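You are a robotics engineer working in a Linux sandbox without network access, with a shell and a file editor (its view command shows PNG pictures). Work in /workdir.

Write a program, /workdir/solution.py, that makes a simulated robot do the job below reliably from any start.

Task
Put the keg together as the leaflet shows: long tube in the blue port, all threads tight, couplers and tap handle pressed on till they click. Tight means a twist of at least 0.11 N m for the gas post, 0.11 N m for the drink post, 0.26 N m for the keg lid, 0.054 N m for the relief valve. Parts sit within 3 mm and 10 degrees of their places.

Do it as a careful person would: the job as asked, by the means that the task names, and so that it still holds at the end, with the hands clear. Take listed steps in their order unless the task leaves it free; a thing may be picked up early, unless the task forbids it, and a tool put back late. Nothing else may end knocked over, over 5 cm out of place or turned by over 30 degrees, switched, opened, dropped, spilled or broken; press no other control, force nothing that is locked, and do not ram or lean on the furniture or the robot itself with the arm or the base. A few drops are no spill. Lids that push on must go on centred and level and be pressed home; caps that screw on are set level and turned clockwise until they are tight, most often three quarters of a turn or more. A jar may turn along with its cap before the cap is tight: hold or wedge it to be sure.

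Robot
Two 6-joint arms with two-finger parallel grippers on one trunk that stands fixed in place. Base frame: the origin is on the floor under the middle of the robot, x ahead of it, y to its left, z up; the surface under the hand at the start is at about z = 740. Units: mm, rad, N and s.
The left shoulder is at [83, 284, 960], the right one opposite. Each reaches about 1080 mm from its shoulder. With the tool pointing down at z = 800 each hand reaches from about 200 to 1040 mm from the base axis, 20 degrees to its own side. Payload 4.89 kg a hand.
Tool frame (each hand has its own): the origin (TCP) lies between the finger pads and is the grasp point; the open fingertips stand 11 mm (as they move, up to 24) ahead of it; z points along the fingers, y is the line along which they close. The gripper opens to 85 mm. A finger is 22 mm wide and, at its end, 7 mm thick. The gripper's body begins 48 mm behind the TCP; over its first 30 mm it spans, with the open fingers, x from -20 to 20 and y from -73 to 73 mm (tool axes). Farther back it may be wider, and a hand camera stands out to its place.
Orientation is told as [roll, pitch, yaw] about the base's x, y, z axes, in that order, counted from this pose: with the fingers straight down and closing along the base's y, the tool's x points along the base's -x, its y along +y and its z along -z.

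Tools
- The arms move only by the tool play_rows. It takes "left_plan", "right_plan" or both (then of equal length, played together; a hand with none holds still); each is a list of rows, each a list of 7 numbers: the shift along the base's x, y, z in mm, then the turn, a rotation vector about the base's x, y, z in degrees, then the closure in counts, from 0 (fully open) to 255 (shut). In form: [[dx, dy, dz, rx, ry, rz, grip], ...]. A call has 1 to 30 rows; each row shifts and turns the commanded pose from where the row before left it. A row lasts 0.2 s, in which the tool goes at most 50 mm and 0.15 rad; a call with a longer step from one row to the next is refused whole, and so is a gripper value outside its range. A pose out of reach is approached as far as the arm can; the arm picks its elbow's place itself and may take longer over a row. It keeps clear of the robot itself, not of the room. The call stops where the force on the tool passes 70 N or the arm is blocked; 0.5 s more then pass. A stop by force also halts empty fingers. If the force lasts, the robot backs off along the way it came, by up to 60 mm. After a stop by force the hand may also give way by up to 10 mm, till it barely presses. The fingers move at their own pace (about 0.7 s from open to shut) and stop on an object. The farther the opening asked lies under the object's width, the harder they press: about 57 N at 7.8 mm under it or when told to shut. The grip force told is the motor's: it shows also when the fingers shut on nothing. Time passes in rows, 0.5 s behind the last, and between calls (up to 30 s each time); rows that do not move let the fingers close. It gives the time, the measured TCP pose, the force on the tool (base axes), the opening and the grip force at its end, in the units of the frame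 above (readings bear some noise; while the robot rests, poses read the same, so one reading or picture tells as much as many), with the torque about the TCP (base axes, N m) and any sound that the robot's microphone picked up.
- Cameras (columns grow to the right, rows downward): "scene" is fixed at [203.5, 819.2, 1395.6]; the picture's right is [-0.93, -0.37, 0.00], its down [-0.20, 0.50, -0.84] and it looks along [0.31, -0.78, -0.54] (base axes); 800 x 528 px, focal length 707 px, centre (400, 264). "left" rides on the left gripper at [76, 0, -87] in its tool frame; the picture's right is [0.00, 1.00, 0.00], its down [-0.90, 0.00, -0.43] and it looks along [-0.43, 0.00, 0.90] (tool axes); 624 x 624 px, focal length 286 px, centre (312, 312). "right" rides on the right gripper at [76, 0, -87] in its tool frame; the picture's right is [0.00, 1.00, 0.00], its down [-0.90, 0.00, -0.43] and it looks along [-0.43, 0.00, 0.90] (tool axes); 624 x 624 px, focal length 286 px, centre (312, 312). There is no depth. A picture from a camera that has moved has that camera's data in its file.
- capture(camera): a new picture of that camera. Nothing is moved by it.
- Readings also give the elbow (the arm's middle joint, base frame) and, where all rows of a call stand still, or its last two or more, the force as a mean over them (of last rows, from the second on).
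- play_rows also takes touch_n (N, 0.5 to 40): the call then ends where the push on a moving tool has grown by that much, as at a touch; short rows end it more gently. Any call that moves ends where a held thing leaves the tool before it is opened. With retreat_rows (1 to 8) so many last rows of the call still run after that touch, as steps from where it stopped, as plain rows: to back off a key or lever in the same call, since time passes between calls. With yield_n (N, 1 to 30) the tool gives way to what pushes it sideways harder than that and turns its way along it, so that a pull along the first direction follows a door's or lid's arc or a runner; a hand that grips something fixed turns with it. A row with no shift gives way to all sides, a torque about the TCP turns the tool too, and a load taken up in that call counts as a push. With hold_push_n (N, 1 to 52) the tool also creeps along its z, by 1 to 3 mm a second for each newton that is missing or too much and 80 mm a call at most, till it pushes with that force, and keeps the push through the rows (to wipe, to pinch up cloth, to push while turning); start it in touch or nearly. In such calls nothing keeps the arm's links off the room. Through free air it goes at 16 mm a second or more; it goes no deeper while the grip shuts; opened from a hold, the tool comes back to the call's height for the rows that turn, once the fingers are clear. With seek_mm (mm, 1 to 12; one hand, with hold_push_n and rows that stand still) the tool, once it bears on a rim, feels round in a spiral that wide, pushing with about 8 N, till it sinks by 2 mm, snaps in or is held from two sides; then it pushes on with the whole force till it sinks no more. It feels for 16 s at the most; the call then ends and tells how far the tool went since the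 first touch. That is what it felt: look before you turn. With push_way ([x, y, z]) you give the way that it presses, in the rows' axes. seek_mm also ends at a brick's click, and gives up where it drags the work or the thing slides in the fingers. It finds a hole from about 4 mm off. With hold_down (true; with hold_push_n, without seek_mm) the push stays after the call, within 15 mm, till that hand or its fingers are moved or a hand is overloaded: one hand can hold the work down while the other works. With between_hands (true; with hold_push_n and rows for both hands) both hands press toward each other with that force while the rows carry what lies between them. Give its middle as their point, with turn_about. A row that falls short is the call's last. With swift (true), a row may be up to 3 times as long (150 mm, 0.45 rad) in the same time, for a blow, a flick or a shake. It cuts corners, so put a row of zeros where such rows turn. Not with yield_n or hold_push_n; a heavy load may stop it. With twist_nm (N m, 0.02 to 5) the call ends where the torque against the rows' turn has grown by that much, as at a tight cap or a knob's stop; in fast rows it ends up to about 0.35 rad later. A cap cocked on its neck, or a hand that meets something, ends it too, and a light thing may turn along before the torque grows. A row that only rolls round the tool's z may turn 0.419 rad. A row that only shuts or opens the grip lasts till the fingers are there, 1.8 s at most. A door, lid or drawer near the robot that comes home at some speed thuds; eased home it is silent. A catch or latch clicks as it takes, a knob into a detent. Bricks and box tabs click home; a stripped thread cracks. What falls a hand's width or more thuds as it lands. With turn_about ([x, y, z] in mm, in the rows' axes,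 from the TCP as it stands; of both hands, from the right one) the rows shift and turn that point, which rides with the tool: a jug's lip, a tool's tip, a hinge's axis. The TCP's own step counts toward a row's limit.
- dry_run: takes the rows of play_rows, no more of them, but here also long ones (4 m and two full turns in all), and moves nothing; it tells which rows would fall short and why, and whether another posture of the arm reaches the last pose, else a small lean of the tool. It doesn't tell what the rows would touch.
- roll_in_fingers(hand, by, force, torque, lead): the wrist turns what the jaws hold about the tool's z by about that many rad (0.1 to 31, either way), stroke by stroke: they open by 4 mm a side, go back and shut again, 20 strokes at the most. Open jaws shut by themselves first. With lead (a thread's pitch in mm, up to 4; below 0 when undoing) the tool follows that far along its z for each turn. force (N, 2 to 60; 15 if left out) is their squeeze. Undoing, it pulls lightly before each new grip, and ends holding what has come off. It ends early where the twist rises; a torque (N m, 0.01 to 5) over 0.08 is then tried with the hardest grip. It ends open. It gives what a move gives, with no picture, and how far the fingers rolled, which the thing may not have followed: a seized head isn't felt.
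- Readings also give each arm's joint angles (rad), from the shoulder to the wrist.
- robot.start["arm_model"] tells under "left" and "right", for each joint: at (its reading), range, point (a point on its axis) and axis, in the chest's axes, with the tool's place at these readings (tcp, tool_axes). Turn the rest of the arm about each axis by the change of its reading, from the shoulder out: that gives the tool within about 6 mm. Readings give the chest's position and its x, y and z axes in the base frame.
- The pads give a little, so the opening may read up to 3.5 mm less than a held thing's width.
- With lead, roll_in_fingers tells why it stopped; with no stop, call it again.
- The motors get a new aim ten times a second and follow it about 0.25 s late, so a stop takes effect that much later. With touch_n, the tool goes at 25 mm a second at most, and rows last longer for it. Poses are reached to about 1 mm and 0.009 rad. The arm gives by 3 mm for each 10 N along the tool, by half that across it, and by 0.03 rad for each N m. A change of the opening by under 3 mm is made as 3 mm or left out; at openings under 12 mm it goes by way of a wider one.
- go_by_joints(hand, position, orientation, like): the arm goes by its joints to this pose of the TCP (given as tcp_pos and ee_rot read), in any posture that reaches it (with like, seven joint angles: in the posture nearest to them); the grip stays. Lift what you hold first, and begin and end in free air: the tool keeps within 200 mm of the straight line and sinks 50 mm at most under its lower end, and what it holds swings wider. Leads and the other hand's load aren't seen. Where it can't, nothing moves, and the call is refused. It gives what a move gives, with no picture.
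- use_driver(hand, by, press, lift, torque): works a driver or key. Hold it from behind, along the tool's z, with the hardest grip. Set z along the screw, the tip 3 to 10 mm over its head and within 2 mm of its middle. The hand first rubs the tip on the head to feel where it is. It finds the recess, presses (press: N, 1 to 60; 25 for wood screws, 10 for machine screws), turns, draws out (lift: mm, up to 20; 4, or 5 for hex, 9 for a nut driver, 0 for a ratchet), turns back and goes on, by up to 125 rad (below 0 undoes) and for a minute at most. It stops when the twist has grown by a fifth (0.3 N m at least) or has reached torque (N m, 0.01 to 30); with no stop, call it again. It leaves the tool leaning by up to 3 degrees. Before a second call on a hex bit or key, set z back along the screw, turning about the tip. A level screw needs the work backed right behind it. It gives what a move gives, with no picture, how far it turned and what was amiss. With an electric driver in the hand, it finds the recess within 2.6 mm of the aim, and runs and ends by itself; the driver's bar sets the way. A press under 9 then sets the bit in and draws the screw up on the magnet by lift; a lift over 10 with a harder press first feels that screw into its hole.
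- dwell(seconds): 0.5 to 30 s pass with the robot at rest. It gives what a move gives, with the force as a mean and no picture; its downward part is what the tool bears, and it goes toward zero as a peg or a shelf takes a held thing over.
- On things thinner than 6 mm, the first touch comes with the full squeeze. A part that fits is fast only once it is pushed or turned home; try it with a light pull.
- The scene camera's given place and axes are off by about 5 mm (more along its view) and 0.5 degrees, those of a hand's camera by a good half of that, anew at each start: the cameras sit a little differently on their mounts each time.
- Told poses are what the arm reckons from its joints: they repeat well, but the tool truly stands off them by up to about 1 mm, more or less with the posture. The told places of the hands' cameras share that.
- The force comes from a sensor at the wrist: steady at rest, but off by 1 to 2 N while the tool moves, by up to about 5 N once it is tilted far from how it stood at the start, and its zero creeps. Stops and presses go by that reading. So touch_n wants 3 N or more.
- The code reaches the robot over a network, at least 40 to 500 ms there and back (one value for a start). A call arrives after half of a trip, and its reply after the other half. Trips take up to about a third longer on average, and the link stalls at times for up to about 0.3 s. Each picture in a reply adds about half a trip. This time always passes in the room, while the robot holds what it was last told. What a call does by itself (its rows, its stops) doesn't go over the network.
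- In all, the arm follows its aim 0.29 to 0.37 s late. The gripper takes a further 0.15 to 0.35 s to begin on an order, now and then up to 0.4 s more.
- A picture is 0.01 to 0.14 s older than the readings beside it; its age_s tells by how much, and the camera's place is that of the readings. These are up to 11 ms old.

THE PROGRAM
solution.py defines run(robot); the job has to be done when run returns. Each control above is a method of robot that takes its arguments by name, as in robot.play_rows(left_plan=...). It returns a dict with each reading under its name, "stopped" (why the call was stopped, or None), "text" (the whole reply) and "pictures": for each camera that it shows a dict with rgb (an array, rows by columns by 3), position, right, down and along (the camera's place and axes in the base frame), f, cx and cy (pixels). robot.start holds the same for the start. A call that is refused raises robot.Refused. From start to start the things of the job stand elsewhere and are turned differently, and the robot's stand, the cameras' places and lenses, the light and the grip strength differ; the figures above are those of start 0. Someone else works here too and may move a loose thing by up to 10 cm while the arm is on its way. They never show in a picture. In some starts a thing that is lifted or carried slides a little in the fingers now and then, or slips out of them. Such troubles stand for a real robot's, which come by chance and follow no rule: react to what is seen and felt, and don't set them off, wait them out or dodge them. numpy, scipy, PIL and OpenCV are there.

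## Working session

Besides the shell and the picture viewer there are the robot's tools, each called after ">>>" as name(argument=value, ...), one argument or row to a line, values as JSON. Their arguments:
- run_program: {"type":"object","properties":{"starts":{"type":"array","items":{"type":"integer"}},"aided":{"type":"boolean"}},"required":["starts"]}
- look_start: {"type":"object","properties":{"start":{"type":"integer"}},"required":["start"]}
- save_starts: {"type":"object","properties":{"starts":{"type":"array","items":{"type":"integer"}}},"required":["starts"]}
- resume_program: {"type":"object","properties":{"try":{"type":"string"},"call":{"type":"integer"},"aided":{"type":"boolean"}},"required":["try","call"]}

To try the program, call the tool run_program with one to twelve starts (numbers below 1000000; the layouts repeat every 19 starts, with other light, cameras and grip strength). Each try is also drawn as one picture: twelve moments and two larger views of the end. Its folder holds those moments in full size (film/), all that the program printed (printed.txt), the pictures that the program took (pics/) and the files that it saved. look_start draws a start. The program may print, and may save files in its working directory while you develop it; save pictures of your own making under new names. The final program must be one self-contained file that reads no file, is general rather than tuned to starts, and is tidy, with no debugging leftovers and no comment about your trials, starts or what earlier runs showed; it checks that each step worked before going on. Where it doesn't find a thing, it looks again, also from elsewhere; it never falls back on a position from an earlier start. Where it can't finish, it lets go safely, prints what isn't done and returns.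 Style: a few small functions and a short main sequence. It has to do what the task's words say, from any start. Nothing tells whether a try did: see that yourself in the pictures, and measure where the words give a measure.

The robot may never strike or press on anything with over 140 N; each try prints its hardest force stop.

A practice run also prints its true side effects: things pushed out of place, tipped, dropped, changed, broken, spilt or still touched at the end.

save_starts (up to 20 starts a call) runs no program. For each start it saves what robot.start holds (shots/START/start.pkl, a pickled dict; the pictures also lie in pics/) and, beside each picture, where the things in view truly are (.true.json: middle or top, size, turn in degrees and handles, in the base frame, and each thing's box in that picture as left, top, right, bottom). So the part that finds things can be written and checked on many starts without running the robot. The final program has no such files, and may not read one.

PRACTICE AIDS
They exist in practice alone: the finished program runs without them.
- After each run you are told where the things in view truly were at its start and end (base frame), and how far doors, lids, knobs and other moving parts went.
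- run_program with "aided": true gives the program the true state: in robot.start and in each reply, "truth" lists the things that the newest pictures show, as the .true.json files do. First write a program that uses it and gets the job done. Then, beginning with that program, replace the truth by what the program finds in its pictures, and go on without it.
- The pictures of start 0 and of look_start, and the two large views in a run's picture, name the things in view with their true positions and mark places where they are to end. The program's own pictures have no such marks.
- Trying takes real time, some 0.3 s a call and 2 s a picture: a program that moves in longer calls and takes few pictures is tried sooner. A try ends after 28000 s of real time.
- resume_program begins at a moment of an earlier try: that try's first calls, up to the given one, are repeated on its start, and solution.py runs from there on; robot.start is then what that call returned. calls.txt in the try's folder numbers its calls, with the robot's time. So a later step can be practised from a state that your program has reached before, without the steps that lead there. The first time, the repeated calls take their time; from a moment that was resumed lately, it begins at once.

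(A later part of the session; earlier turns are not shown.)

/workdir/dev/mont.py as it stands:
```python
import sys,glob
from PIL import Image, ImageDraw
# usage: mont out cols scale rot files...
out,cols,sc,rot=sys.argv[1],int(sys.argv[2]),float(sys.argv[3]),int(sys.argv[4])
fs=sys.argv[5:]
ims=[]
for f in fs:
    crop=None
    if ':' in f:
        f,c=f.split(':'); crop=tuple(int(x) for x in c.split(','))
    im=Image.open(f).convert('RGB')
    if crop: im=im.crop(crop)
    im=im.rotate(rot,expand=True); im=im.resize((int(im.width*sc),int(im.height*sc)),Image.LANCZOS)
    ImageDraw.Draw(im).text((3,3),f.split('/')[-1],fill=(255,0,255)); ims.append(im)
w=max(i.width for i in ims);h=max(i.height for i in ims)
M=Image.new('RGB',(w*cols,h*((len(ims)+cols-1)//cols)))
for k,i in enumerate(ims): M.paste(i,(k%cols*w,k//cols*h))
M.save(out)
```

View /workdir/view/a.png

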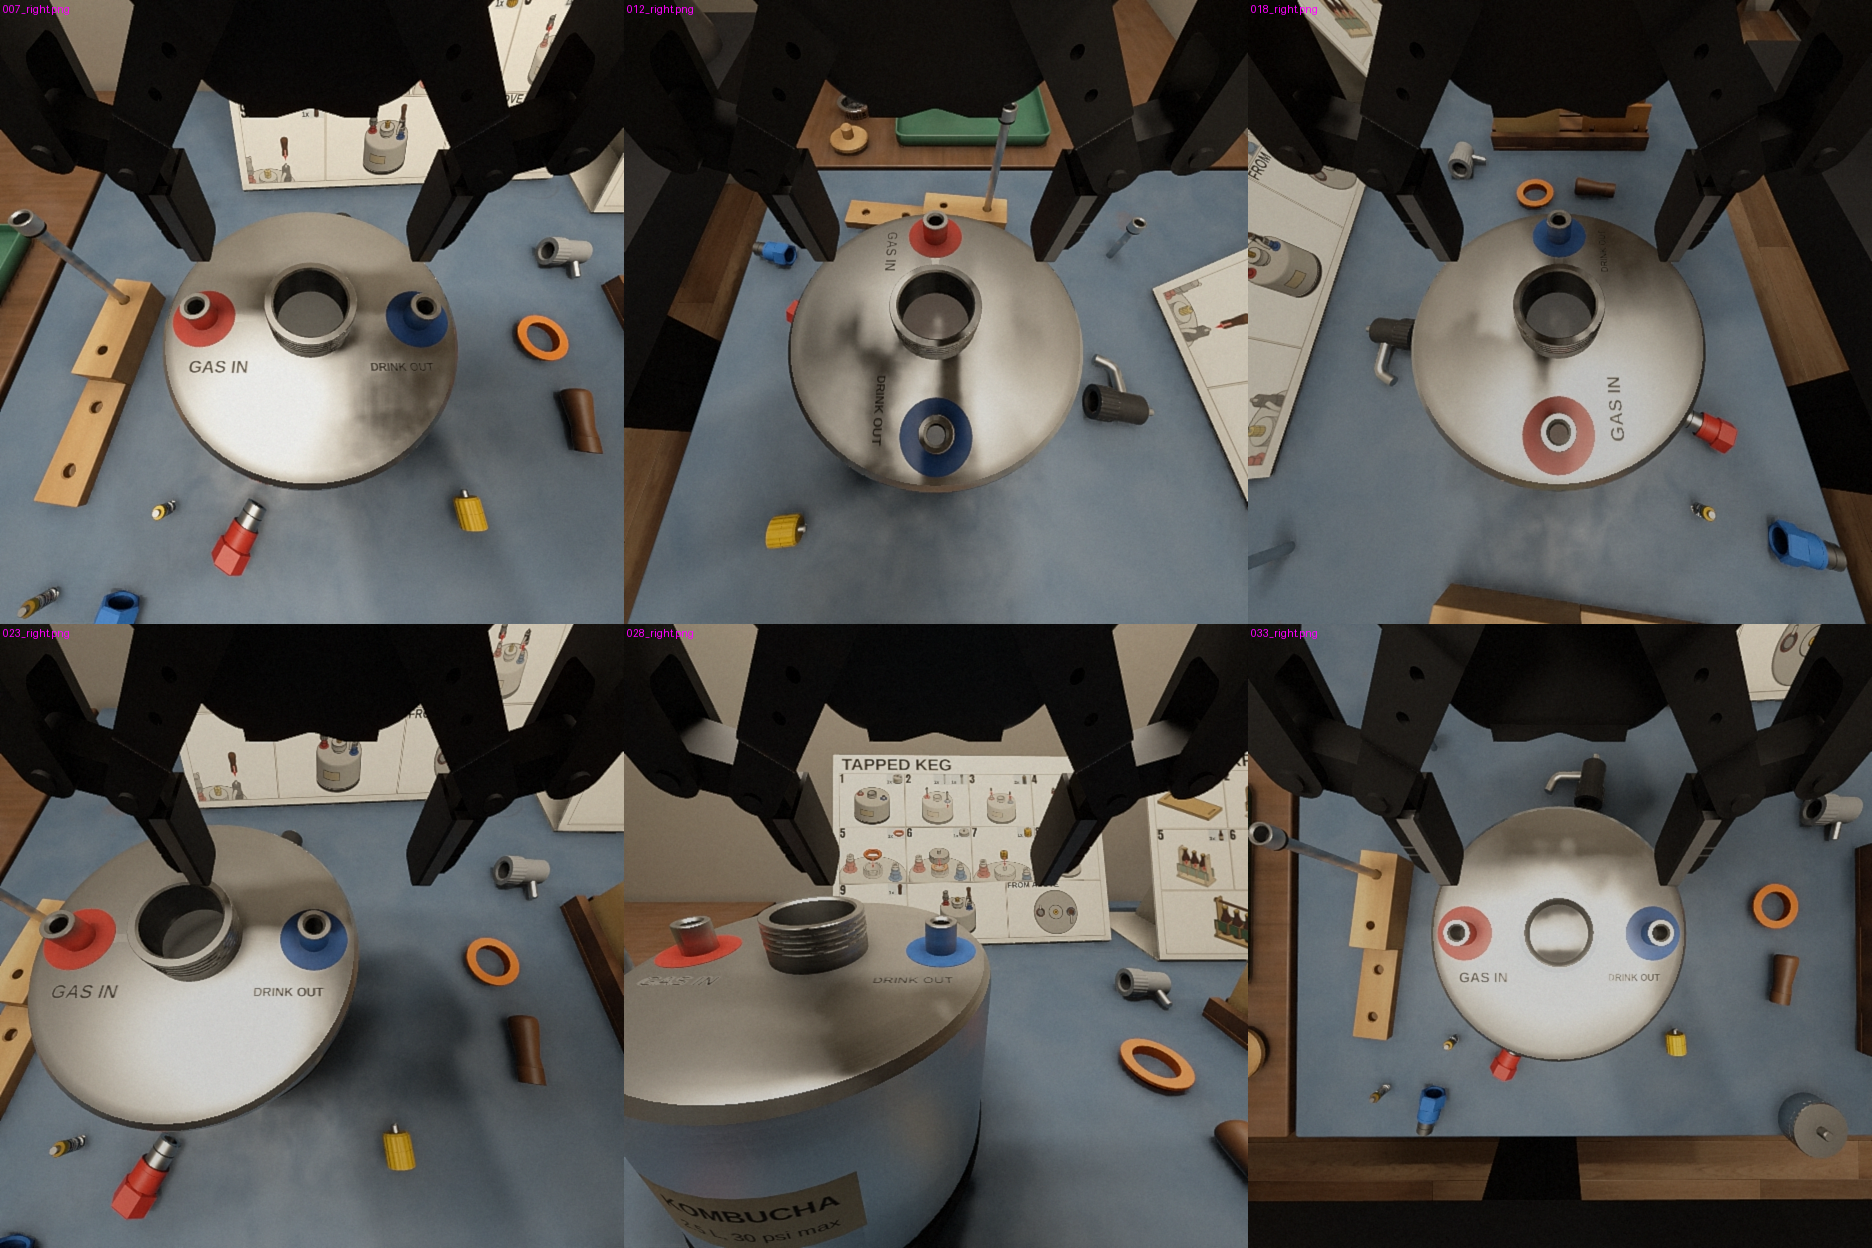

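View /workdir/view/b.png

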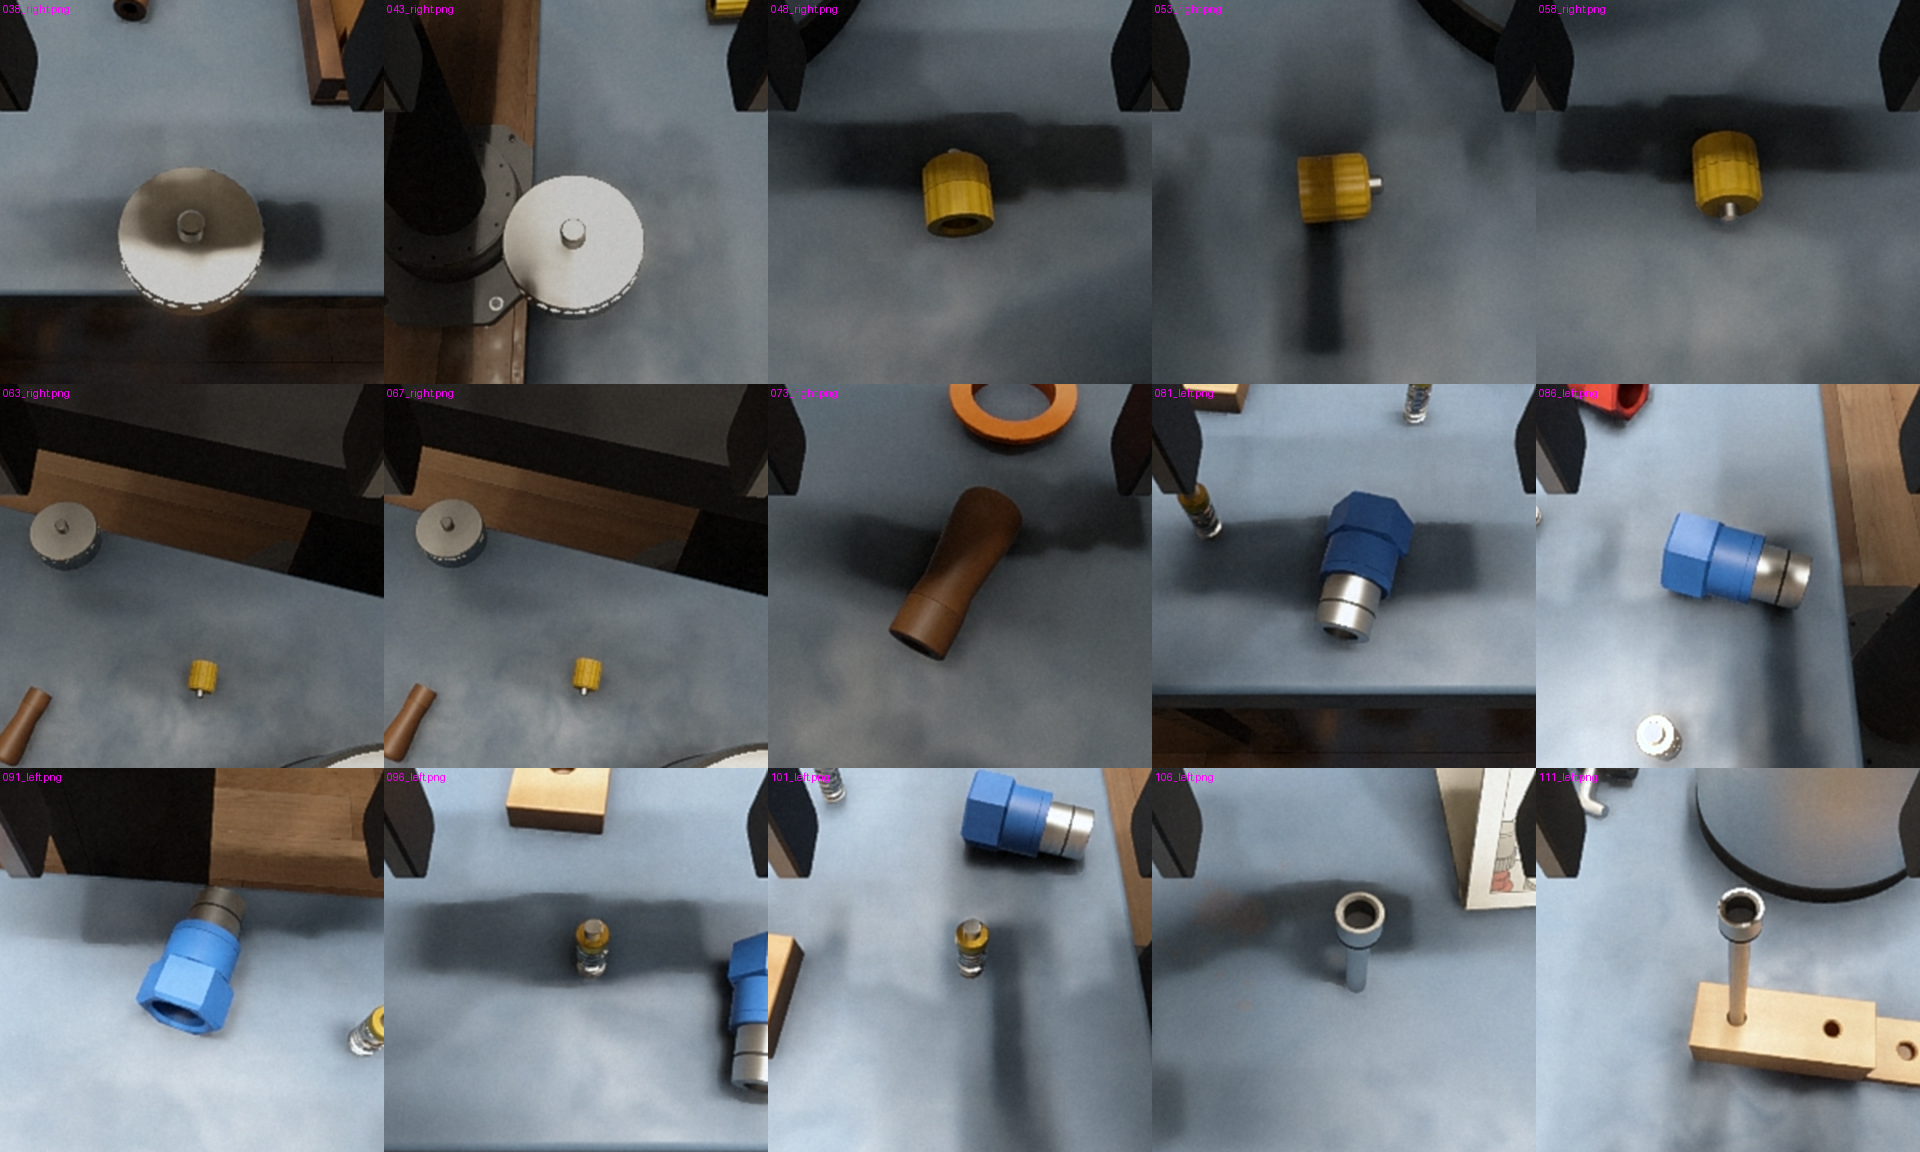

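```bash
cd /workdir; cat > dev/base.py <<'E'
import numpy as np, time, pickle, cv2
from scipy.spatial.transform import Rotation as Rot
R0=np.diag([-1.,1,-1])
def rot(v): return Rot.from_rotvec(v).as_matrix()
def log(R): return Rot.from_matrix(R).as_rotvec()
def Rz(d): return rot([0,0,np.radians(d)])
def Ry(d): return rot([0,np.radians(d),0])
def Rx(d): return rot([np.radians(d),0,0])
def unit(v): v=np.array(v,float); return v/np.linalg.norm(v)
CAM=np.array([76,0,-87.]); ALONG=np.array([-.4279,0,.9038])
J=[0,1,3,4,5,6]
np.set_printoptions(precision=2,suppress=True,linewidth=150)
class Arm:
    def __init__(s,robot,name,model=None):
        s.r=robot; s.n=name; 
        m=(model or robot.start['arm_model'])[name]
        s.q0=np.array(m['at'])[J]; s.lim=np.array(m['range'])[J]
        s.pt=np.array(m['point'])[J]+[0,0,960]; s.ax=np.array([unit(a) for a in np.array(m['axis'])[J]])
        s.tcp0=np.array(m['tcp'])+[0,0,960]; s.T0=Rot.from_matrix(np.array(m['tool_axes']).T).as_matrix()
        s.upd(robot.start); s.grip=0
    def fk(s,q):
        R=np.eye(3); t=np.zeros(3); P=[];A=[]
        for p,a,d in zip(s.pt,s.ax,q-s.q0):
            P.append(R@p+t); A.append(R@a); r=rot(a*d); t=t+R@(p-r@p); R=R@r
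        return R@s.tcp0+t,R@s.T0,np.array(P),np.array(A)
    def ik(s,p,R):
        q=s.q0.copy()
        for i in range(60):
            p1,R1,P,A=s.fk(q); w=log(R@R1.T)
            e=np.r_[(p-p1)/300,w]
            if np.linalg.norm(e)<1e-3: break
            Jm=np.c_[np.cross(A,p1-P)/300,A].T
            d=Jm.T@np.linalg.solve(Jm@Jm.T+1e-3*np.eye(6),e); q+=d*min(1,.4/np.abs(d).max())
        else: return None
        q[5]=(q[5]+np.pi)%(2*np.pi)-np.pi
        return q if (q>s.lim[:,0]).all() and (q<s.lim[:,1]).all() else None
    def upd(s,r):
        s.last=r; n=s.n
        s.p=np.array(r[n+'_tcp_pos'],float); s.R=Rot.from_euler('xyz',r[n+'_ee_rot']).as_matrix()@R0
        s.F=np.array(r[n+'_wrist_force']); s.M=np.array(r[n+'_moment']); s.w=r[n+'_gripper_width']; s.q=np.array(r[n+'_joint angles'])[J]
        s.gf=r[n+'_grasp_force']
        return r
    def show(s,tag=''):
        r=s.last
        std={'t','chest position','chest axes'}
        extra=[l for l in r['text'].split('\n') if not l.startswith(('left_','right_','t:','chest','left joints','right joints'))]
        print(tag,s.n[0],'t',r['t'],'p',s.p,'rot',np.degrees(r[s.n+'_ee_rot']),'F',s.F,'M',s.M,'w',s.w,'gf',s.gf,*extra)
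    def play(s,rows,**k):
        return s.upd(s.r.play_rows(**{s.n+'_plan':[[float(x) for x in r] for r in rows]},**k))
    def go(s,p=None,R=None,step=40,**k):
        p=s.p if p is None else np.array(p,float); R=s.R if R is None else R
        w=log(R@s.R.T); d=p-s.p
        n=int(max(1,np.ceil(np.linalg.norm(d)/step),np.ceil(np.linalg.norm(w)/.13)))
        if np.linalg.norm(w)>.3:
            q=s.ik(p,R); assert q is not None,('no ik',p,R)
            n=int(max(n,np.abs(q-s.q)[2:].sum()/.13))
            Rs=[s.R]+[s.fk(s.q+(q-s.q)*i/n)[1] for i in range(1,n)]+[R]
            ws=[log(b@a.T) for a,b in zip(Rs,Rs[1:])]
        else: ws=[w/n]*n
        rows=[[*(d/n),*np.degrees(w),s.grip] for w in ws]
        for i in range(0,n,30):
            r=s.play(rows[i:i+30],**k)
            if r['stopped']: break
        return r
    def fine(s,p,R,n=3):
        s.go(p,R)
        for i in range(n):
            if np.linalg.norm(p-s.p)<.25 and np.linalg.norm(log(R@s.R.T))<.002: break
            s.go(p,R)
    def jaws(s,counts):
        s.grip=counts; return s.play([[0,0,0,0,0,0,counts]])
    def open(s,mm): return s.jaws(int(np.clip(round(255*(1-mm/85)),0,255)))
    def snap(s): return s.r.capture(camera=s.n)
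    def look(s,target,R,dist):
        s.go(np.array(target)-R@(ALONG*dist)-R@CAM,R)
        return s.snap()
E
cat dev/base.py > solution.py; cat >> solution.py <<'E'
def run(robot):
    L=Arm(robot,'left'); A=Arm(robot,'right')
    L.show(); print(L.fk(L.q)[0])
    for p,R in (([450,350,1000],R0),([400,300,950],Rz(90)@R0),([420,330,900],Rz(-120)@R0)):
        L.go(p,R); L.show('go'); print(L.fk(L.q)[0])
        L.play([[0,0,0,0,0,0,0]]); L.show('zero')
        for i in range(3): L.go(p,R); L.show('again')
    for d in (.2,.2,.2,.5,.5,1,-1,-.5,-.5,-.2,-.2):
        L.play([[d,0,0,0,0,0,0]]); L.show(f'dx {d}')
    for c in (30,60,90,120,150,180,200,210,220,230,240,255,220,200,100):
        L.jaws(c); L.show(f'c {c}')
    # hand to hand
    c=np.array([380,0,1050.])
    A.go([450,-350,1100],R0); L.go([450,350,1100],R0)
    RA=Rx(45)@Rz(-90)@R0; RB=Rx(-45)@R0
    print(RA,RB)
    A.open(20); L.open(30)
    A.fine(c,RA); A.show()
    zb=RB[:,2]
    for d in (120,80,60,50,45,40,37,35):
        L.fine(c-zb*d,RB); L.show(f'd {d}'); print(c-zb*d)
        if d in (120,50,35): L.snap(); A.snap(); robot.capture(camera='scene')
E
```

```text
(no output)
```

>>> run_program(
  starts=[0],
  aided=true,
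)

```text
start 0: the program ran to its end; ended at 119 s after 90 calls; force stops 0; side effects: none; picture: runs/006_start0/film.png
truly, at the start (base frame, mm): small keg middle [465.0, -10.0, 813.0], turned -91.0 degrees; short gas tube middle [553.0, -145.0, 769.0], turned -102.0 degrees; sprung poppet middle [289.0, 254.0, 753.0], turned 114.0 degrees; long dip tube middle [533.0, 144.0, 813.0], turned -90.0 degrees; sprung poppet middle [496.0, 195.0, 753.0], turned -81.0 degrees; neck gasket middle [631.0, 125.0, 745.0], turned 166.0 degrees; gas post middle [284.0, 204.0, 751.0], turned -68.0 degrees; gas coupler middle [605.0, -243.0, 753.0], turned 17.0 degrees; drink post middle [614.0, 227.0, 751.0], turned 78.0 degrees; tap coupler middle [321.0, -13.0, 750.0], turned -40.0 degrees; keg lid middle [615.0, -141.0, 755.0], turned 115.0 degrees; relief valve middle [621.0, 27.0, 750.0], turned 78.0 degrees; tap handle middle [368.0, -185.0, 750.0], turned 147.0 degrees; end panel middle [500.0, -336.0, 844.0], turned -90.0 degrees; end panel middle [500.0, -372.0, 844.0], turned -90.0 degrees; short divider middle [378.0, -336.0, 771.0], turned -90.0 degrees
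truly, at the end (base frame, mm): small keg middle [465.0, -10.0, 813.0], turned -91.0 degrees; short gas tube middle [553.0, -145.0, 769.0], turned -102.0 degrees; sprung poppet middle [289.0, 254.0, 753.0], turned 114.0 degrees; long dip tube middle [533.0, 144.0, 813.0], turned -90.0 degrees; sprung poppet middle [496.0, 195.0, 753.0], turned -81.0 degrees; neck gasket middle [631.0, 125.0, 745.0], turned 166.0 degrees; gas post middle [284.0, 204.0, 751.0], turned -68.0 degrees; gas coupler middle [605.0, -243.0, 753.0], turned 17.0 degrees; drink post middle [614.0, 227.0, 751.0], turned 78.0 degrees; tap coupler middle [321.0, -13.0, 750.0], turned -40.0 degrees; keg lid middle [615.0, -141.0, 755.0], turned 115.0 degrees; relief valve middle [621.0, 27.0, 750.0], turned 78.0 degrees; tap handle middle [368.0, -185.0, 750.0], turned 147.0 degrees; tube rack middle [460.0, 145.0, 757.0], turned -90.0 degrees; end panel middle [500.0, -336.0, 844.0], turned -90.0 degrees; short divider middle [378.0, -336.0, 771.0], turned -90.0 degrees
 329.6 899.6] rot [  -0.4     0.   -119.81] F [-0.2  0.2  0.6] M [-0.03 -0.03 -0.03] w 18.4 gf 0.0
c 210 l t 48.9 p [420.6 329.6 899.6] rot [  -0.4     0.   -119.81] F [-0.4 -0.2  0.5] M [ 0.03 -0.06 -0.01] w 15.1 gf 0.1
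c 220 l t 50.6 p [420.6 329.6 899.6] rot [  -0.4     0.   -119.81] F [ 0.2 -0.4  0.3] M [ 0.04  0.02 -0.03] w 11.2 gf 0.1
c 230 l t 52.3 p [420.6 329.6 899.6] rot [  -0.4     0.   -119.81] F [ 0.1 -0.1  0.6] M [ 0.03  0.02 -0.03] w 7.7 gf 0.0
c 240 l t 54.1 p [420.6 329.6 899.6] rot [  -0.4     0.   -119.81] F [-0.1 -0.2  0.5] M [ 0.04 -0.03 -0.02] w 4.8 gf 0.2
c 255 l t 55.6 p [420.6 329.6 899.6] rot [  -0.4     0.   -119.81] F [ 0.1 -0.2  0.4] M [ 0.02  0.02 -0.03] w 0.0 gf 45.9
c 220 l t 57.2 p [420.6 329.6 899.6] rot [  -0.4     0.   -119.81] F [-0.3 -0.2  0.6] M [ 0.03 -0.04 -0.03] w 12.1 gf 0.1
c 200 l t 58.7 p [420.6 329.6 899.6] rot [  -0.4     0.   -119.81] F [ 0.  -0.2  0.4] M [ 0.03  0.01 -0.02] w 18.0 gf 0.1
c 100 l t 60.1 p [420.6 329.6 899.6] rot [  -0.4     0.   -119.81] F [ 0.  -0.3  0.7] M [ 0.04  0.   -0.02] w 52.0 gf 0.0
[[-0.    1.    0.  ]
 [ 0.71  0.    0.71]
 [ 0.71  0.   -0.71]] [[-1.    0.    0.  ]
 [ 0.    0.71 -0.71]
 [ 0.   -0.71 -0.71]]
 r t 80.8 p [ 380.2   -0.4 1049.9] rot [ -0.29  44.81 -90.58] F [-0.9 -2.6 -0.7] M [ 0.32 -0.06 -0.07] w 20.1 gf 0.1
d 120 l t 86.9 p [ 379.1   84.9 1134.6] rot [-44.81  -0.29   0.  ] F [ 0.4 -0.9  1.4] M [ 0.2   0.01 -0.15] w 29.9 gf 0.0
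[ 380.     84.85 1134.85]
d 80 l t 92.0 p [ 380.6   57.1 1106.9] rot [-44.98   0.11   0.  ] F [ 0.2 -0.9  1.3] M [ 0.19 -0.01 -0.13] w 29.9 gf 0.1
[ 380.     56.57 1106.57]
d 60 l t 96.2 p [ 379.7   42.4 1093.1] rot [-45.03   0.11   0.  ] F [ 0.5 -0.1  1.4] M [ 0.12  0.02 -0.16] w 29.9 gf 0.1
[ 380.     42.43 1092.43]
d 50 l t 100.5 p [ 380.6   35.7 1085.5] rot [-45.38  -0.11   0.  ] F [-0.5 -0.4  2.6] M [ 0.26 -0.09 -0.04] w 29.9 gf 0.1
[ 380.     35.36 1085.36]
d 45 l t 105.6 p [ 379.9   30.9 1081.3] rot [-44.81  -0.29   0.  ] F [ 0.6 -0.7  1.9] M [ 0.21  0.03 -0.16] w 29.9 gf 0.0
[ 380.     31.82 1081.82]
d 40 l t 109.8 p [ 379.6   28.8 1078.6] rot [-45.03   0.11   0.  ] F [-0.3 -0.6  1.3] M [ 0.14 -0.07 -0.07] w 29.9 gf 0.0
[ 380.     28.28 1078.28]
d 37 l t 114.1 p [ 379.6   26.3 1076.2] rot [-44.98   0.11   0.  ] F [ 0.6 -0.4  1.5] M [ 0.16  0.02 -0.16] w 29.9 gf 0.1
[ 380.     26.16 1076.16]
d 35 l t 118.4 p [ 380.2   24.4 1075.3] rot [-44.81  -0.29   0.  ] F [ 0.1 -1.1  1.5] M [ 0.23 -0.02 -0.11] w 29.9 gf 0.0
[ 380.     24.75 1074.75]
```

```bash
cd /workdir; head -48 runs/006_start0/printed.txt | sed 's/ M \[[^]]*\]//; s/ F \[[^]]*\]//'; P=runs/006_start0/pics; F=($(ls $P/*.png | grep -v /000_)); python3 dev/mont.py view/a.png 3 0.8 0 ${F[@]:6:3}
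```

```text
 l t 0.0 p [ 627.   379.5 1073.3] rot [ 0.    0.17 -0.11] w 85.2 gf 0.0
[ 626.66  379.59 1073.27]
go l t 1.9 p [ 450.3  350.1 1000. ] rot [ 0.    0.11 -0.11] w 85.2 gf 0.1
[ 450.54  350.1  1000.52]
zero l t 2.9 p [450.1 349.9 999.6] rot [ 0.    0.17 -0.11] w 85.2 gf 0.0
again l t 4.0 p [450.1 349.9 999.6] rot [ 0.    0.17 -0.11] w 85.2 gf 0.1
again l t 5.0 p [ 450.2  349.9 1000.6] rot [ 0.23 -0.23  0.4 ] w 85.2 gf 0.1
again l t 6.1 p [450.2 350.  999.7] rot [-0.4   0.   -0.11] w 85.2 gf 0.1
go l t 10.0 p [400.1 300.6 950.5] rot [ 0.11 -0.11 89.78] w 85.2 gf 0.1
[400.46 300.66 950.23]
zero l t 11.0 p [400.  300.8 950.5] rot [ 0.11 -0.11 89.67] w 85.2 gf 0.1
again l t 12.1 p [400.6 299.7 950.5] rot [ 0.11 -0.11 90.18] w 85.2 gf 0.0
again l t 13.1 p [398.9 300.3 949.2] rot [ 0.11 -0.11 90.18] w 85.2 gf 0.0
again l t 14.2 p [400.3 299.9 950.5] rot [-0.11  0.4  89.78] w 85.2 gf 0.1
go l t 21.1 p [422.1 330.1 899.6] rot [  -0.11   -0.29 -119.81] w 85.2 gf 0.1
[422.77 330.42 900.16]
zero l t 22.1 p [422.  330.1 899.5] rot [  -0.11   -0.29 -119.69] w 85.2 gf 0.0
again l t 23.2 p [419.6 330.1 899.5] rot [   0.23    0.11 -120.21] w 85.2 gf 0.1
again l t 24.2 p [419.9 330.  900.5] rot [   0.23    0.11 -120.21] w 85.2 gf 0.0
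again l t 25.3 p [420.  330.2 899.6] rot [  -0.11   -0.29 -119.69] w 85.2 gf 0.0
dx 0.2 l t 26.4 p [419.9 330.2 899.6] rot [  -0.11   -0.29 -119.69] w 85.2 gf 0.0
dx 0.2 l t 27.5 p [419.9 330.2 899.6] rot [  -0.11   -0.29 -119.69] w 85.2 gf 0.0
dx 0.2 l t 28.5 p [420.7 329.7 899.6] rot [  -0.11   -0.29 -119.69] w 85.2 gf 0.1
dx 0.5 l t 29.6 p [420.6 329.8 899.6] rot [  -0.11   -0.29 -119.69] w 85.2 gf 0.1
dx 0.5 l t 30.7 p [421.8 330.3 899.8] rot [  -0.11   -0.29 -119.69] w 85.2 gf 0.1
dx 1 l t 31.8 p [422.7 329.8 899.6] rot [  -0.11   -0.29 -119.69] w 85.2 gf 0.0
dx -1 l t 32.8 p [421.5 329.2 899.6] rot [  -0.11   -0.29 -119.69] w 85.2 gf 0.0
dx -0.5 l t 33.9 p [421.5 329.2 899.7] rot [  -0.11   -0.29 -119.69] w 85.2 gf 0.2
dx -0.5 l t 34.9 p [420.5 329.8 899.4] rot [  -0.11   -0.29 -119.69] w 85.2 gf 0.1
dx -0.2 l t 36.0 p [420.5 329.7 899.5] rot [  -0.11   -0.29 -119.69] w 85.2 gf 0.1
dx -0.2 l t 37.1 p [420.5 329.7 899.5] rot [  -0.11   -0.29 -119.69] w 85.2 gf 0.0
c 30 l t 38.5 p [420.6 329.6 899.6] rot [  -0.4     0.   -119.81] w 75.1 gf 0.0
c 60 l t 40.0 p [420.6 329.6 899.6] rot [  -0.4     0.   -119.81] w 65.3 gf 0.2
c 90 l t 41.5 p [420.6 329.6 899.6] rot [  -0.4     0.   -119.81] w 55.3 gf 0.1
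c 120 l t 43.0 p [420.6 329.6 899.6] rot [  -0.4     0.   -119.81] w 45.2 gf 0.1
c 150 l t 44.4 p [420.6 329.6 899.6] rot [  -0.4     0.   -119.81] w 35.2 gf 0.1
c 180 l t 45.9 p [420.6 329.6 899.6] rot [  -0.4     0.   -119.81] w 25.2 gf 0.1
c 200 l t 47.1 p [420.6 329.6 899.6] rot [  -0.4     0.   -119.81] w 18.4 gf 0.0
c 210 l t 48.9 p [420.6 329.6 899.6] rot [  -0.4     0.   -119.81] w 15.1 gf 0.1
c 220 l t 50.6 p [420.6 329.6 899.6] rot [  -0.4     0.   -119.81] w 11.2 gf 0.1
c 230 l t 52.3 p [420.6 329.6 899.6] rot [  -0.4     0.   -119.81] w 7.7 gf 0.0
c 240 l t 54.1 p [420.6 329.6 899.6] rot [  -0.4     0.   -119.81] w 4.8 gf 0.2
c 255 l t 55.6 p [420.6 329.6 899.6] rot [  -0.4     0.   -119.81] w 0.0 gf 45.9
c 220 l t 57.2 p [420.6 329.6 899.6] rot [  -0.4     0.   -119.81] w 12.1 gf 0.1
c 200 l t 58.7 p [420.6 329.6 899.6] rot [  -0.4     0.   -119.81] w 18.0 gf 0.1
c 100 l t 60.1 p [420.6 329.6 899.6] rot [  -0.4     0.   -119.81] w 52.0 gf 0.0
[[-0.    1.    0.  ]
 [ 0.71  0.    0.71]
```

View /workdir/view/a.png

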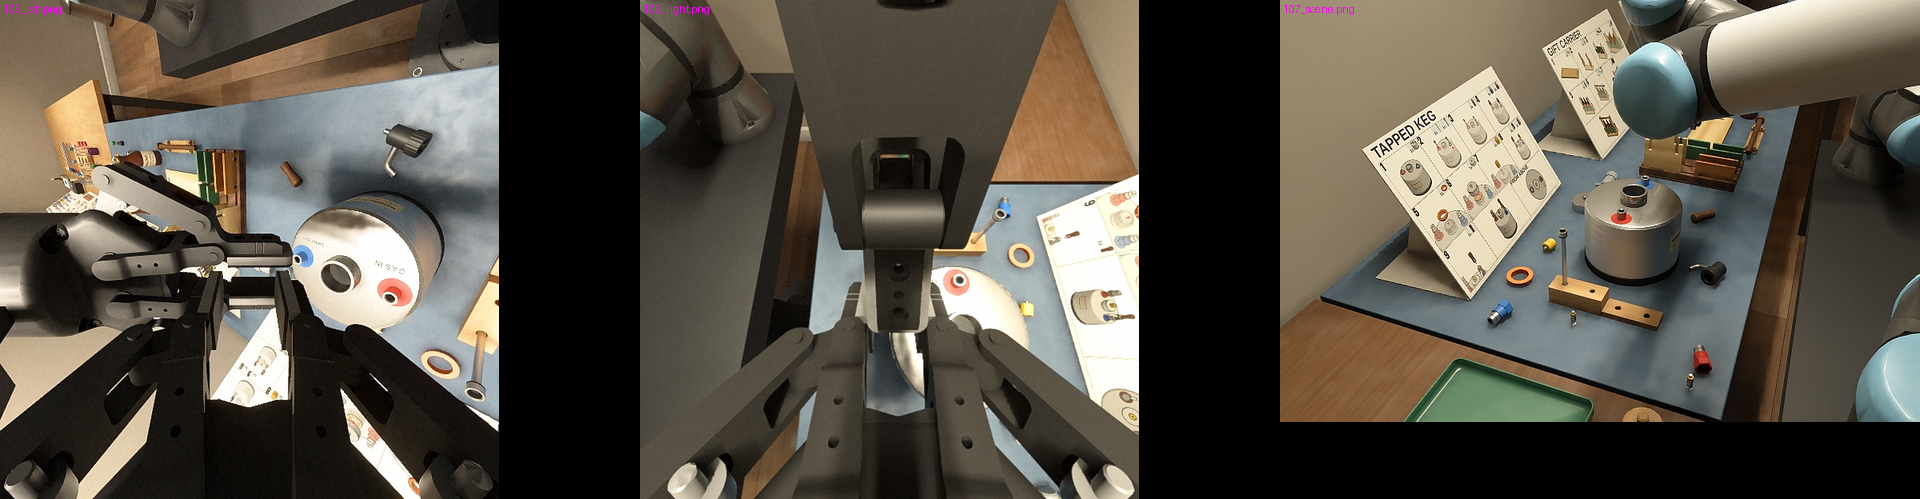

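```bash
cd /workdir; cat dev/base.py > solution.py; cat >> solution.py <<'E'
def run(robot):
    L=Arm(robot,'left'); A=Arm(robot,'right')
    L.go([450,450,1100]); A.go([450,-400,1100])
    log_=[]
    def view(A,name,c,dist,yaw,tilt):
        R=Rz(yaw)@Ry(tilt)@R0
        p=np.array(c)-R@(ALONG*dist)-R@CAM
        if A.ik(p,R) is None: print('no',name,yaw); return
        A.go([*A.p[:2],1020]); A.go([*p[:2],1020],R); A.go(p,R)
        r=A.snap(); log_.append((name,r['pictures'][A.n],A.n))
    for yaw,tilt in ((90,25),(150,0),(-90,0),(90,-25),(-110,-20)): view(A,'tap',[615,-17,753],140,yaw,tilt)
    for yaw,tilt in ((90,25),(160,0),(100,-25)): view(A,'gas',[586,89,753],140,yaw,tilt)
    view(A,'handle',[710,-5,750],135,90,25)
    view(A,'valve',[587,-197,750],135,-90,20)
    view(A,'gasket',[666,-113,745],135,0,25)
    view(A,'gasket',[666,-113,745],145,0,-35)
    view(A,'lid',[458,-167,755],145,0,-40)
    view(A,'lid',[458,-167,755],145,0,25)
    for yaw in (-90,0,90,180): view(A,'keg',[433,59,880],160,yaw,0)
    view(A,'keg',[433,59,880],160,0,-55)
    view(A,'keg',[433,-5,880],140,0,25)
    A.go([*A.p[:2],1050]); A.go([450,-400,1100],R0)
    view(L,'post',[569,302,751],135,0,25)
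    view(L,'post',[569,302,751],135,-90,25)
    view(L,'poppet',[513,286,755],140,-90,-40)
    view(L,'poppet',[513,286,755],140,-90,25)
    view(L,'short',[467,258,780],140,-90,-45)
    view(L,'short',[467,258,797],135,-90,25)
    view(L,'long',[632,200,860],140,-90,-55)
    view(L,'long',[632,200,883],135,-90,25)
    pickle.dump(log_,open('geo.pkl','wb'))
E
```

```text
(no output)
```

>>> run_program(
  starts=[13],
  aided=true,
)

```text
start 13: the program ran to its end; ended at 258 s after 121 calls; force stops 1, the hardest at 108 N; side effects: none; picture: runs/007_start13/film.png
truly, at the start (base frame, mm): small keg middle [433.0, 59.0, 813.0], turned -83.0 degrees; short gas tube middle [467.0, 258.0, 769.0], turned 32.0 degrees; sprung poppet middle [513.0, 286.0, 753.0], turned -126.0 degrees; long dip tube middle [632.0, 200.0, 813.0], turned -90.0 degrees; sprung poppet middle [553.0, 32.0, 753.0], turned 124.0 degrees; neck gasket middle [666.0, -113.0, 745.0], turned -84.0 degrees; gas post middle [569.0, 302.0, 751.0], turned -111.0 degrees; gas coupler middle [586.0, 89.0, 753.0], turned -71.0 degrees; drink post middle [690.0, 130.0, 751.0], turned 67.0 degrees; tap coupler middle [615.0, -17.0, 750.0], turned -24.0 degrees; keg lid middle [458.0, -167.0, 755.0], turned 10.0 degrees; relief valve middle [587.0, -197.0, 750.0], turned 172.0 degrees; tap handle middle [710.0, -5.0, 750.0], turned 61.0 degrees; enamel tray middle [610.0, 505.0, 750.0], turned -90.0 degrees; end panel middle [600.0, -286.0, 844.0], turned -90.0 degrees; wooden lid middle [430.0, 395.0, 754.0], turned -90.0 degrees
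truly, at the end (base frame, mm): small keg middle [431.0, 61.0, 813.0], turned -81.0 degrees; short gas tube middle [485.0, 260.0, 746.0], turned 84.0 degrees; sprung poppet middle [513.0, 286.0, 753.0], turned -126.0 degrees; long dip tube middle [632.0, 200.0, 813.0], turned -90.0 degrees; sprung poppet middle [553.0, 32.0, 753.0], turned 124.0 degrees; neck gasket middle [666.0, -113.0, 745.0], turned -84.0 degrees; gas post middle [569.0, 302.0, 751.0], turned -111.0 degrees; gas coupler middle [586.0, 89.0, 753.0], turned -71.0 degrees; drink post middle [690.0, 130.0, 751.0], turned 67.0 degrees; tap coupler middle [615.0, -17.0, 750.0], turned -24.0 degrees; keg lid middle [458.0, -167.0, 755.0], turned 10.0 degrees; relief valve middle [587.0, -197.0, 750.0], turned 172.0 degrees; tap handle middle [710.0, -5.0, 750.0], turned 61.0 degrees; tube rack middle [559.0, 200.0, 757.0], turned -90.0 degrees; keg leaflet middle [885.0, -10.0, 873.0], turned -95.0 degrees; end panel middle [600.0, -322.0, 844.0], turned -90.0 degrees
```

```bash
cd /workdir; ls runs/007_start13; cat > dev/ortho.py <<'E'
import numpy as np, cv2, pickle
from PIL import Image, ImageDraw
def proj(p,X):
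    d=np.asarray(X,float)-p['position']; z=d@p['along']
    return np.stack([p['cx']+p['f']*(d@p['right'])/z,p['cy']+p['f']*(d@p['down'])/z],-1)
def rect(p,c,u,v,half=40,s=7,gain=1,grid=True):
    n=int(2*half*s); g=(np.arange(n)+.5)/s-half
    X=np.array(c)+g[None,:,None]*np.array(u)-g[:,None,None]*np.array(v)
    uv=(proj(p,X)-.5).astype(np.float32)
    im=cv2.remap(p['rgb'],uv[...,0],uv[...,1],cv2.INTER_CUBIC)
    im=(255*(im/255.)**gain).astype(np.uint8)
    if grid:
        for k in range(-int(half//5)*5,int(half)+1,5):
            i=int((k+half)*s)
            for m in range(-int(half//5)*5,int(half)+1,5):
                j=int((m+half)*s)
                cv2.circle(im,(i,j),2 if (k%10==0 and m%10==0) else 1,(0,255,0) if (k and m) else (255,0,255),-1)
    return im
def tile(ims,cols,out):
    h=max(i.shape[0] for i in ims);w=max(i.shape[1] for i in ims)
    M=np.zeros((h*((len(ims)+cols-1)//cols),w*cols,3),np.uint8)
    for k,i in enumerate(ims): M[k//cols*h:k//cols*h+i.shape[0],k%cols*w:k%cols*w+i.shape[1]]=i
    Image.fromarray(M).save(out)
E
python3 - <<'E'
import sys; sys.path.insert(0,'dev')
from ortho import *
D=pickle.load(open('runs/007_start13/geo.pkl','rb'))
print([(i,d[0]) for i,d in enumerate(D)])
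ims=[cv2.resize((255*(d[1]['rgb'][192:432,192:432]/255.)**.7).astype(np.uint8),None,fx=2,fy=2,interpolation=cv2.INTER_CUBIC) for d in D if d[0] in('tap','gas')]
tile(ims,4,'view/a.png')
E
```

```text
calls.txt
film
film.png
geo.pkl
pics
printed.txt
solution.py
[(0, 'tap'), (1, 'tap'), (2, 'tap'), (3, 'tap'), (4, 'tap'), (5, 'gas'), (6, 'gas'), (7, 'gas'), (8, 'handle'), (9, 'valve'), (10, 'gasket'), (11, 'gasket'), (12, 'lid'), (13, 'lid'), (14, 'keg'), (15, 'keg'), (16, 'keg'), (17, 'keg'), (18, 'keg'), (19, 'keg'), (20, 'post'), (21, 'post'), (22, 'poppet'), (23, 'poppet'), (24, 'short'), (25, 'short'), (26, 'long'), (27, 'long')]
```

View /workdir/view/a.png

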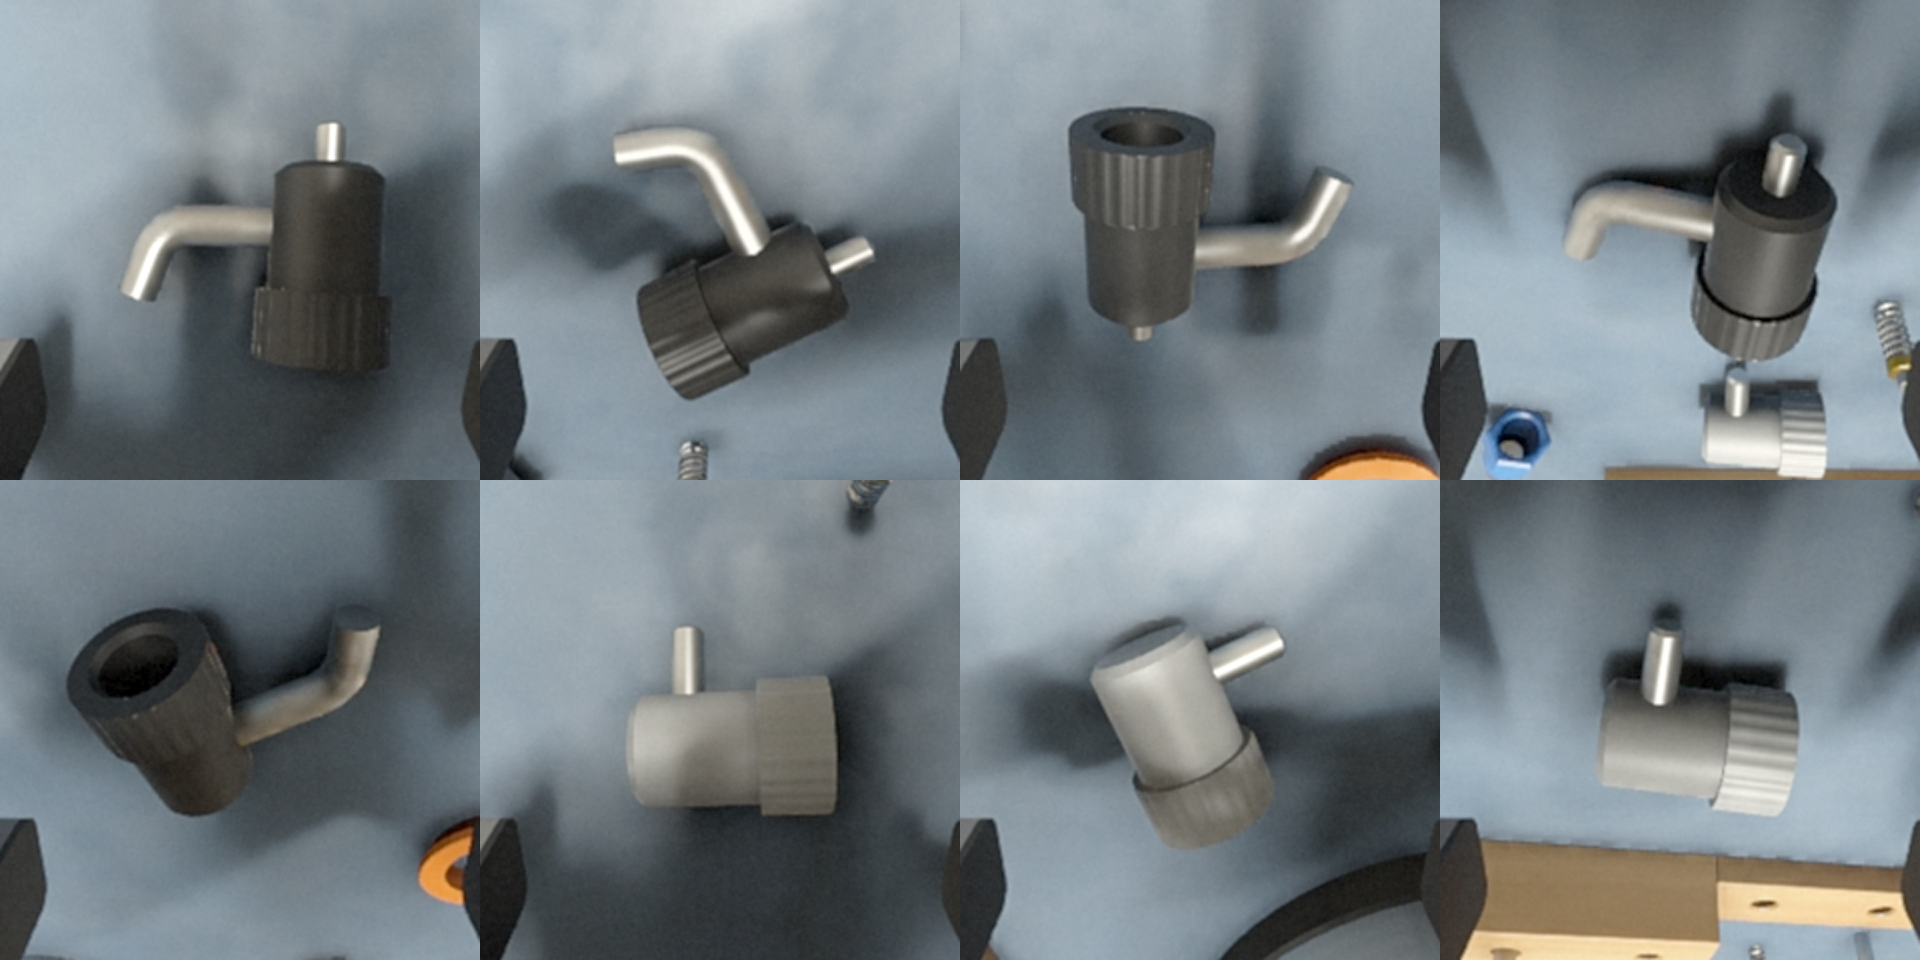

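```bash
cd /workdir; python3 - <<'E'
import sys; sys.path.insert(0,'dev')
from ortho import *
D=pickle.load(open('runs/007_start13/geo.pkl','rb'))
X=[1,0,0];Y=[0,1,0];Z=[0,0,1]
def dirn(a): return [np.cos(np.radians(a)),np.sin(np.radians(a)),0]
ims=[rect(D[0][1],[615,-17,753],dirn(180),dirn(-90),40,6,.7),
rect(D[5][1],[586,89,753],X,Y,40,6,.7),
rect(D[8][1],[710,-5,750],X,Y,40,6,.6),
rect(D[20][1],[569,302,751],dirn(-111),dirn(-21),30,8,.7),
rect(D[9][1],[587,-197,750],dirn(172),dirn(262),20,12,.7),
rect(D[11][1],[666,-113,745],dirn(-90),Z,30,8,.7),
rect(D[10][1],[666,-113,750],X,Y,30,8,.7),
rect(D[12][1],[458,-167,755],dirn(-90),Z,40,6,.7),
rect(D[22][1],[513,286,755],dirn(180),Z,20,12,.7),
rect(D[26][1],[632,200,873],dirn(180),Z,20,12,.7),
rect(D[27][1],[632,200,883],X,Y,15,16,.7),
rect(D[19][1],[425,-5,880],X,Y,20,12,.7),
rect(D[18][1],[431,61,880],dirn(-90),Z,40,6,.7),
rect(D[18][1],[421,-3,880],dirn(-90),Z,30,8,.7),
rect(D[24][1],[467,258,780],dirn(180),Z,40,6,.7),
rect(D[13][1],[458,-167,762],X,Y,40,6,.7),
]
tile(ims,4,'view/a.png')
E
```

```text
(no output)
```

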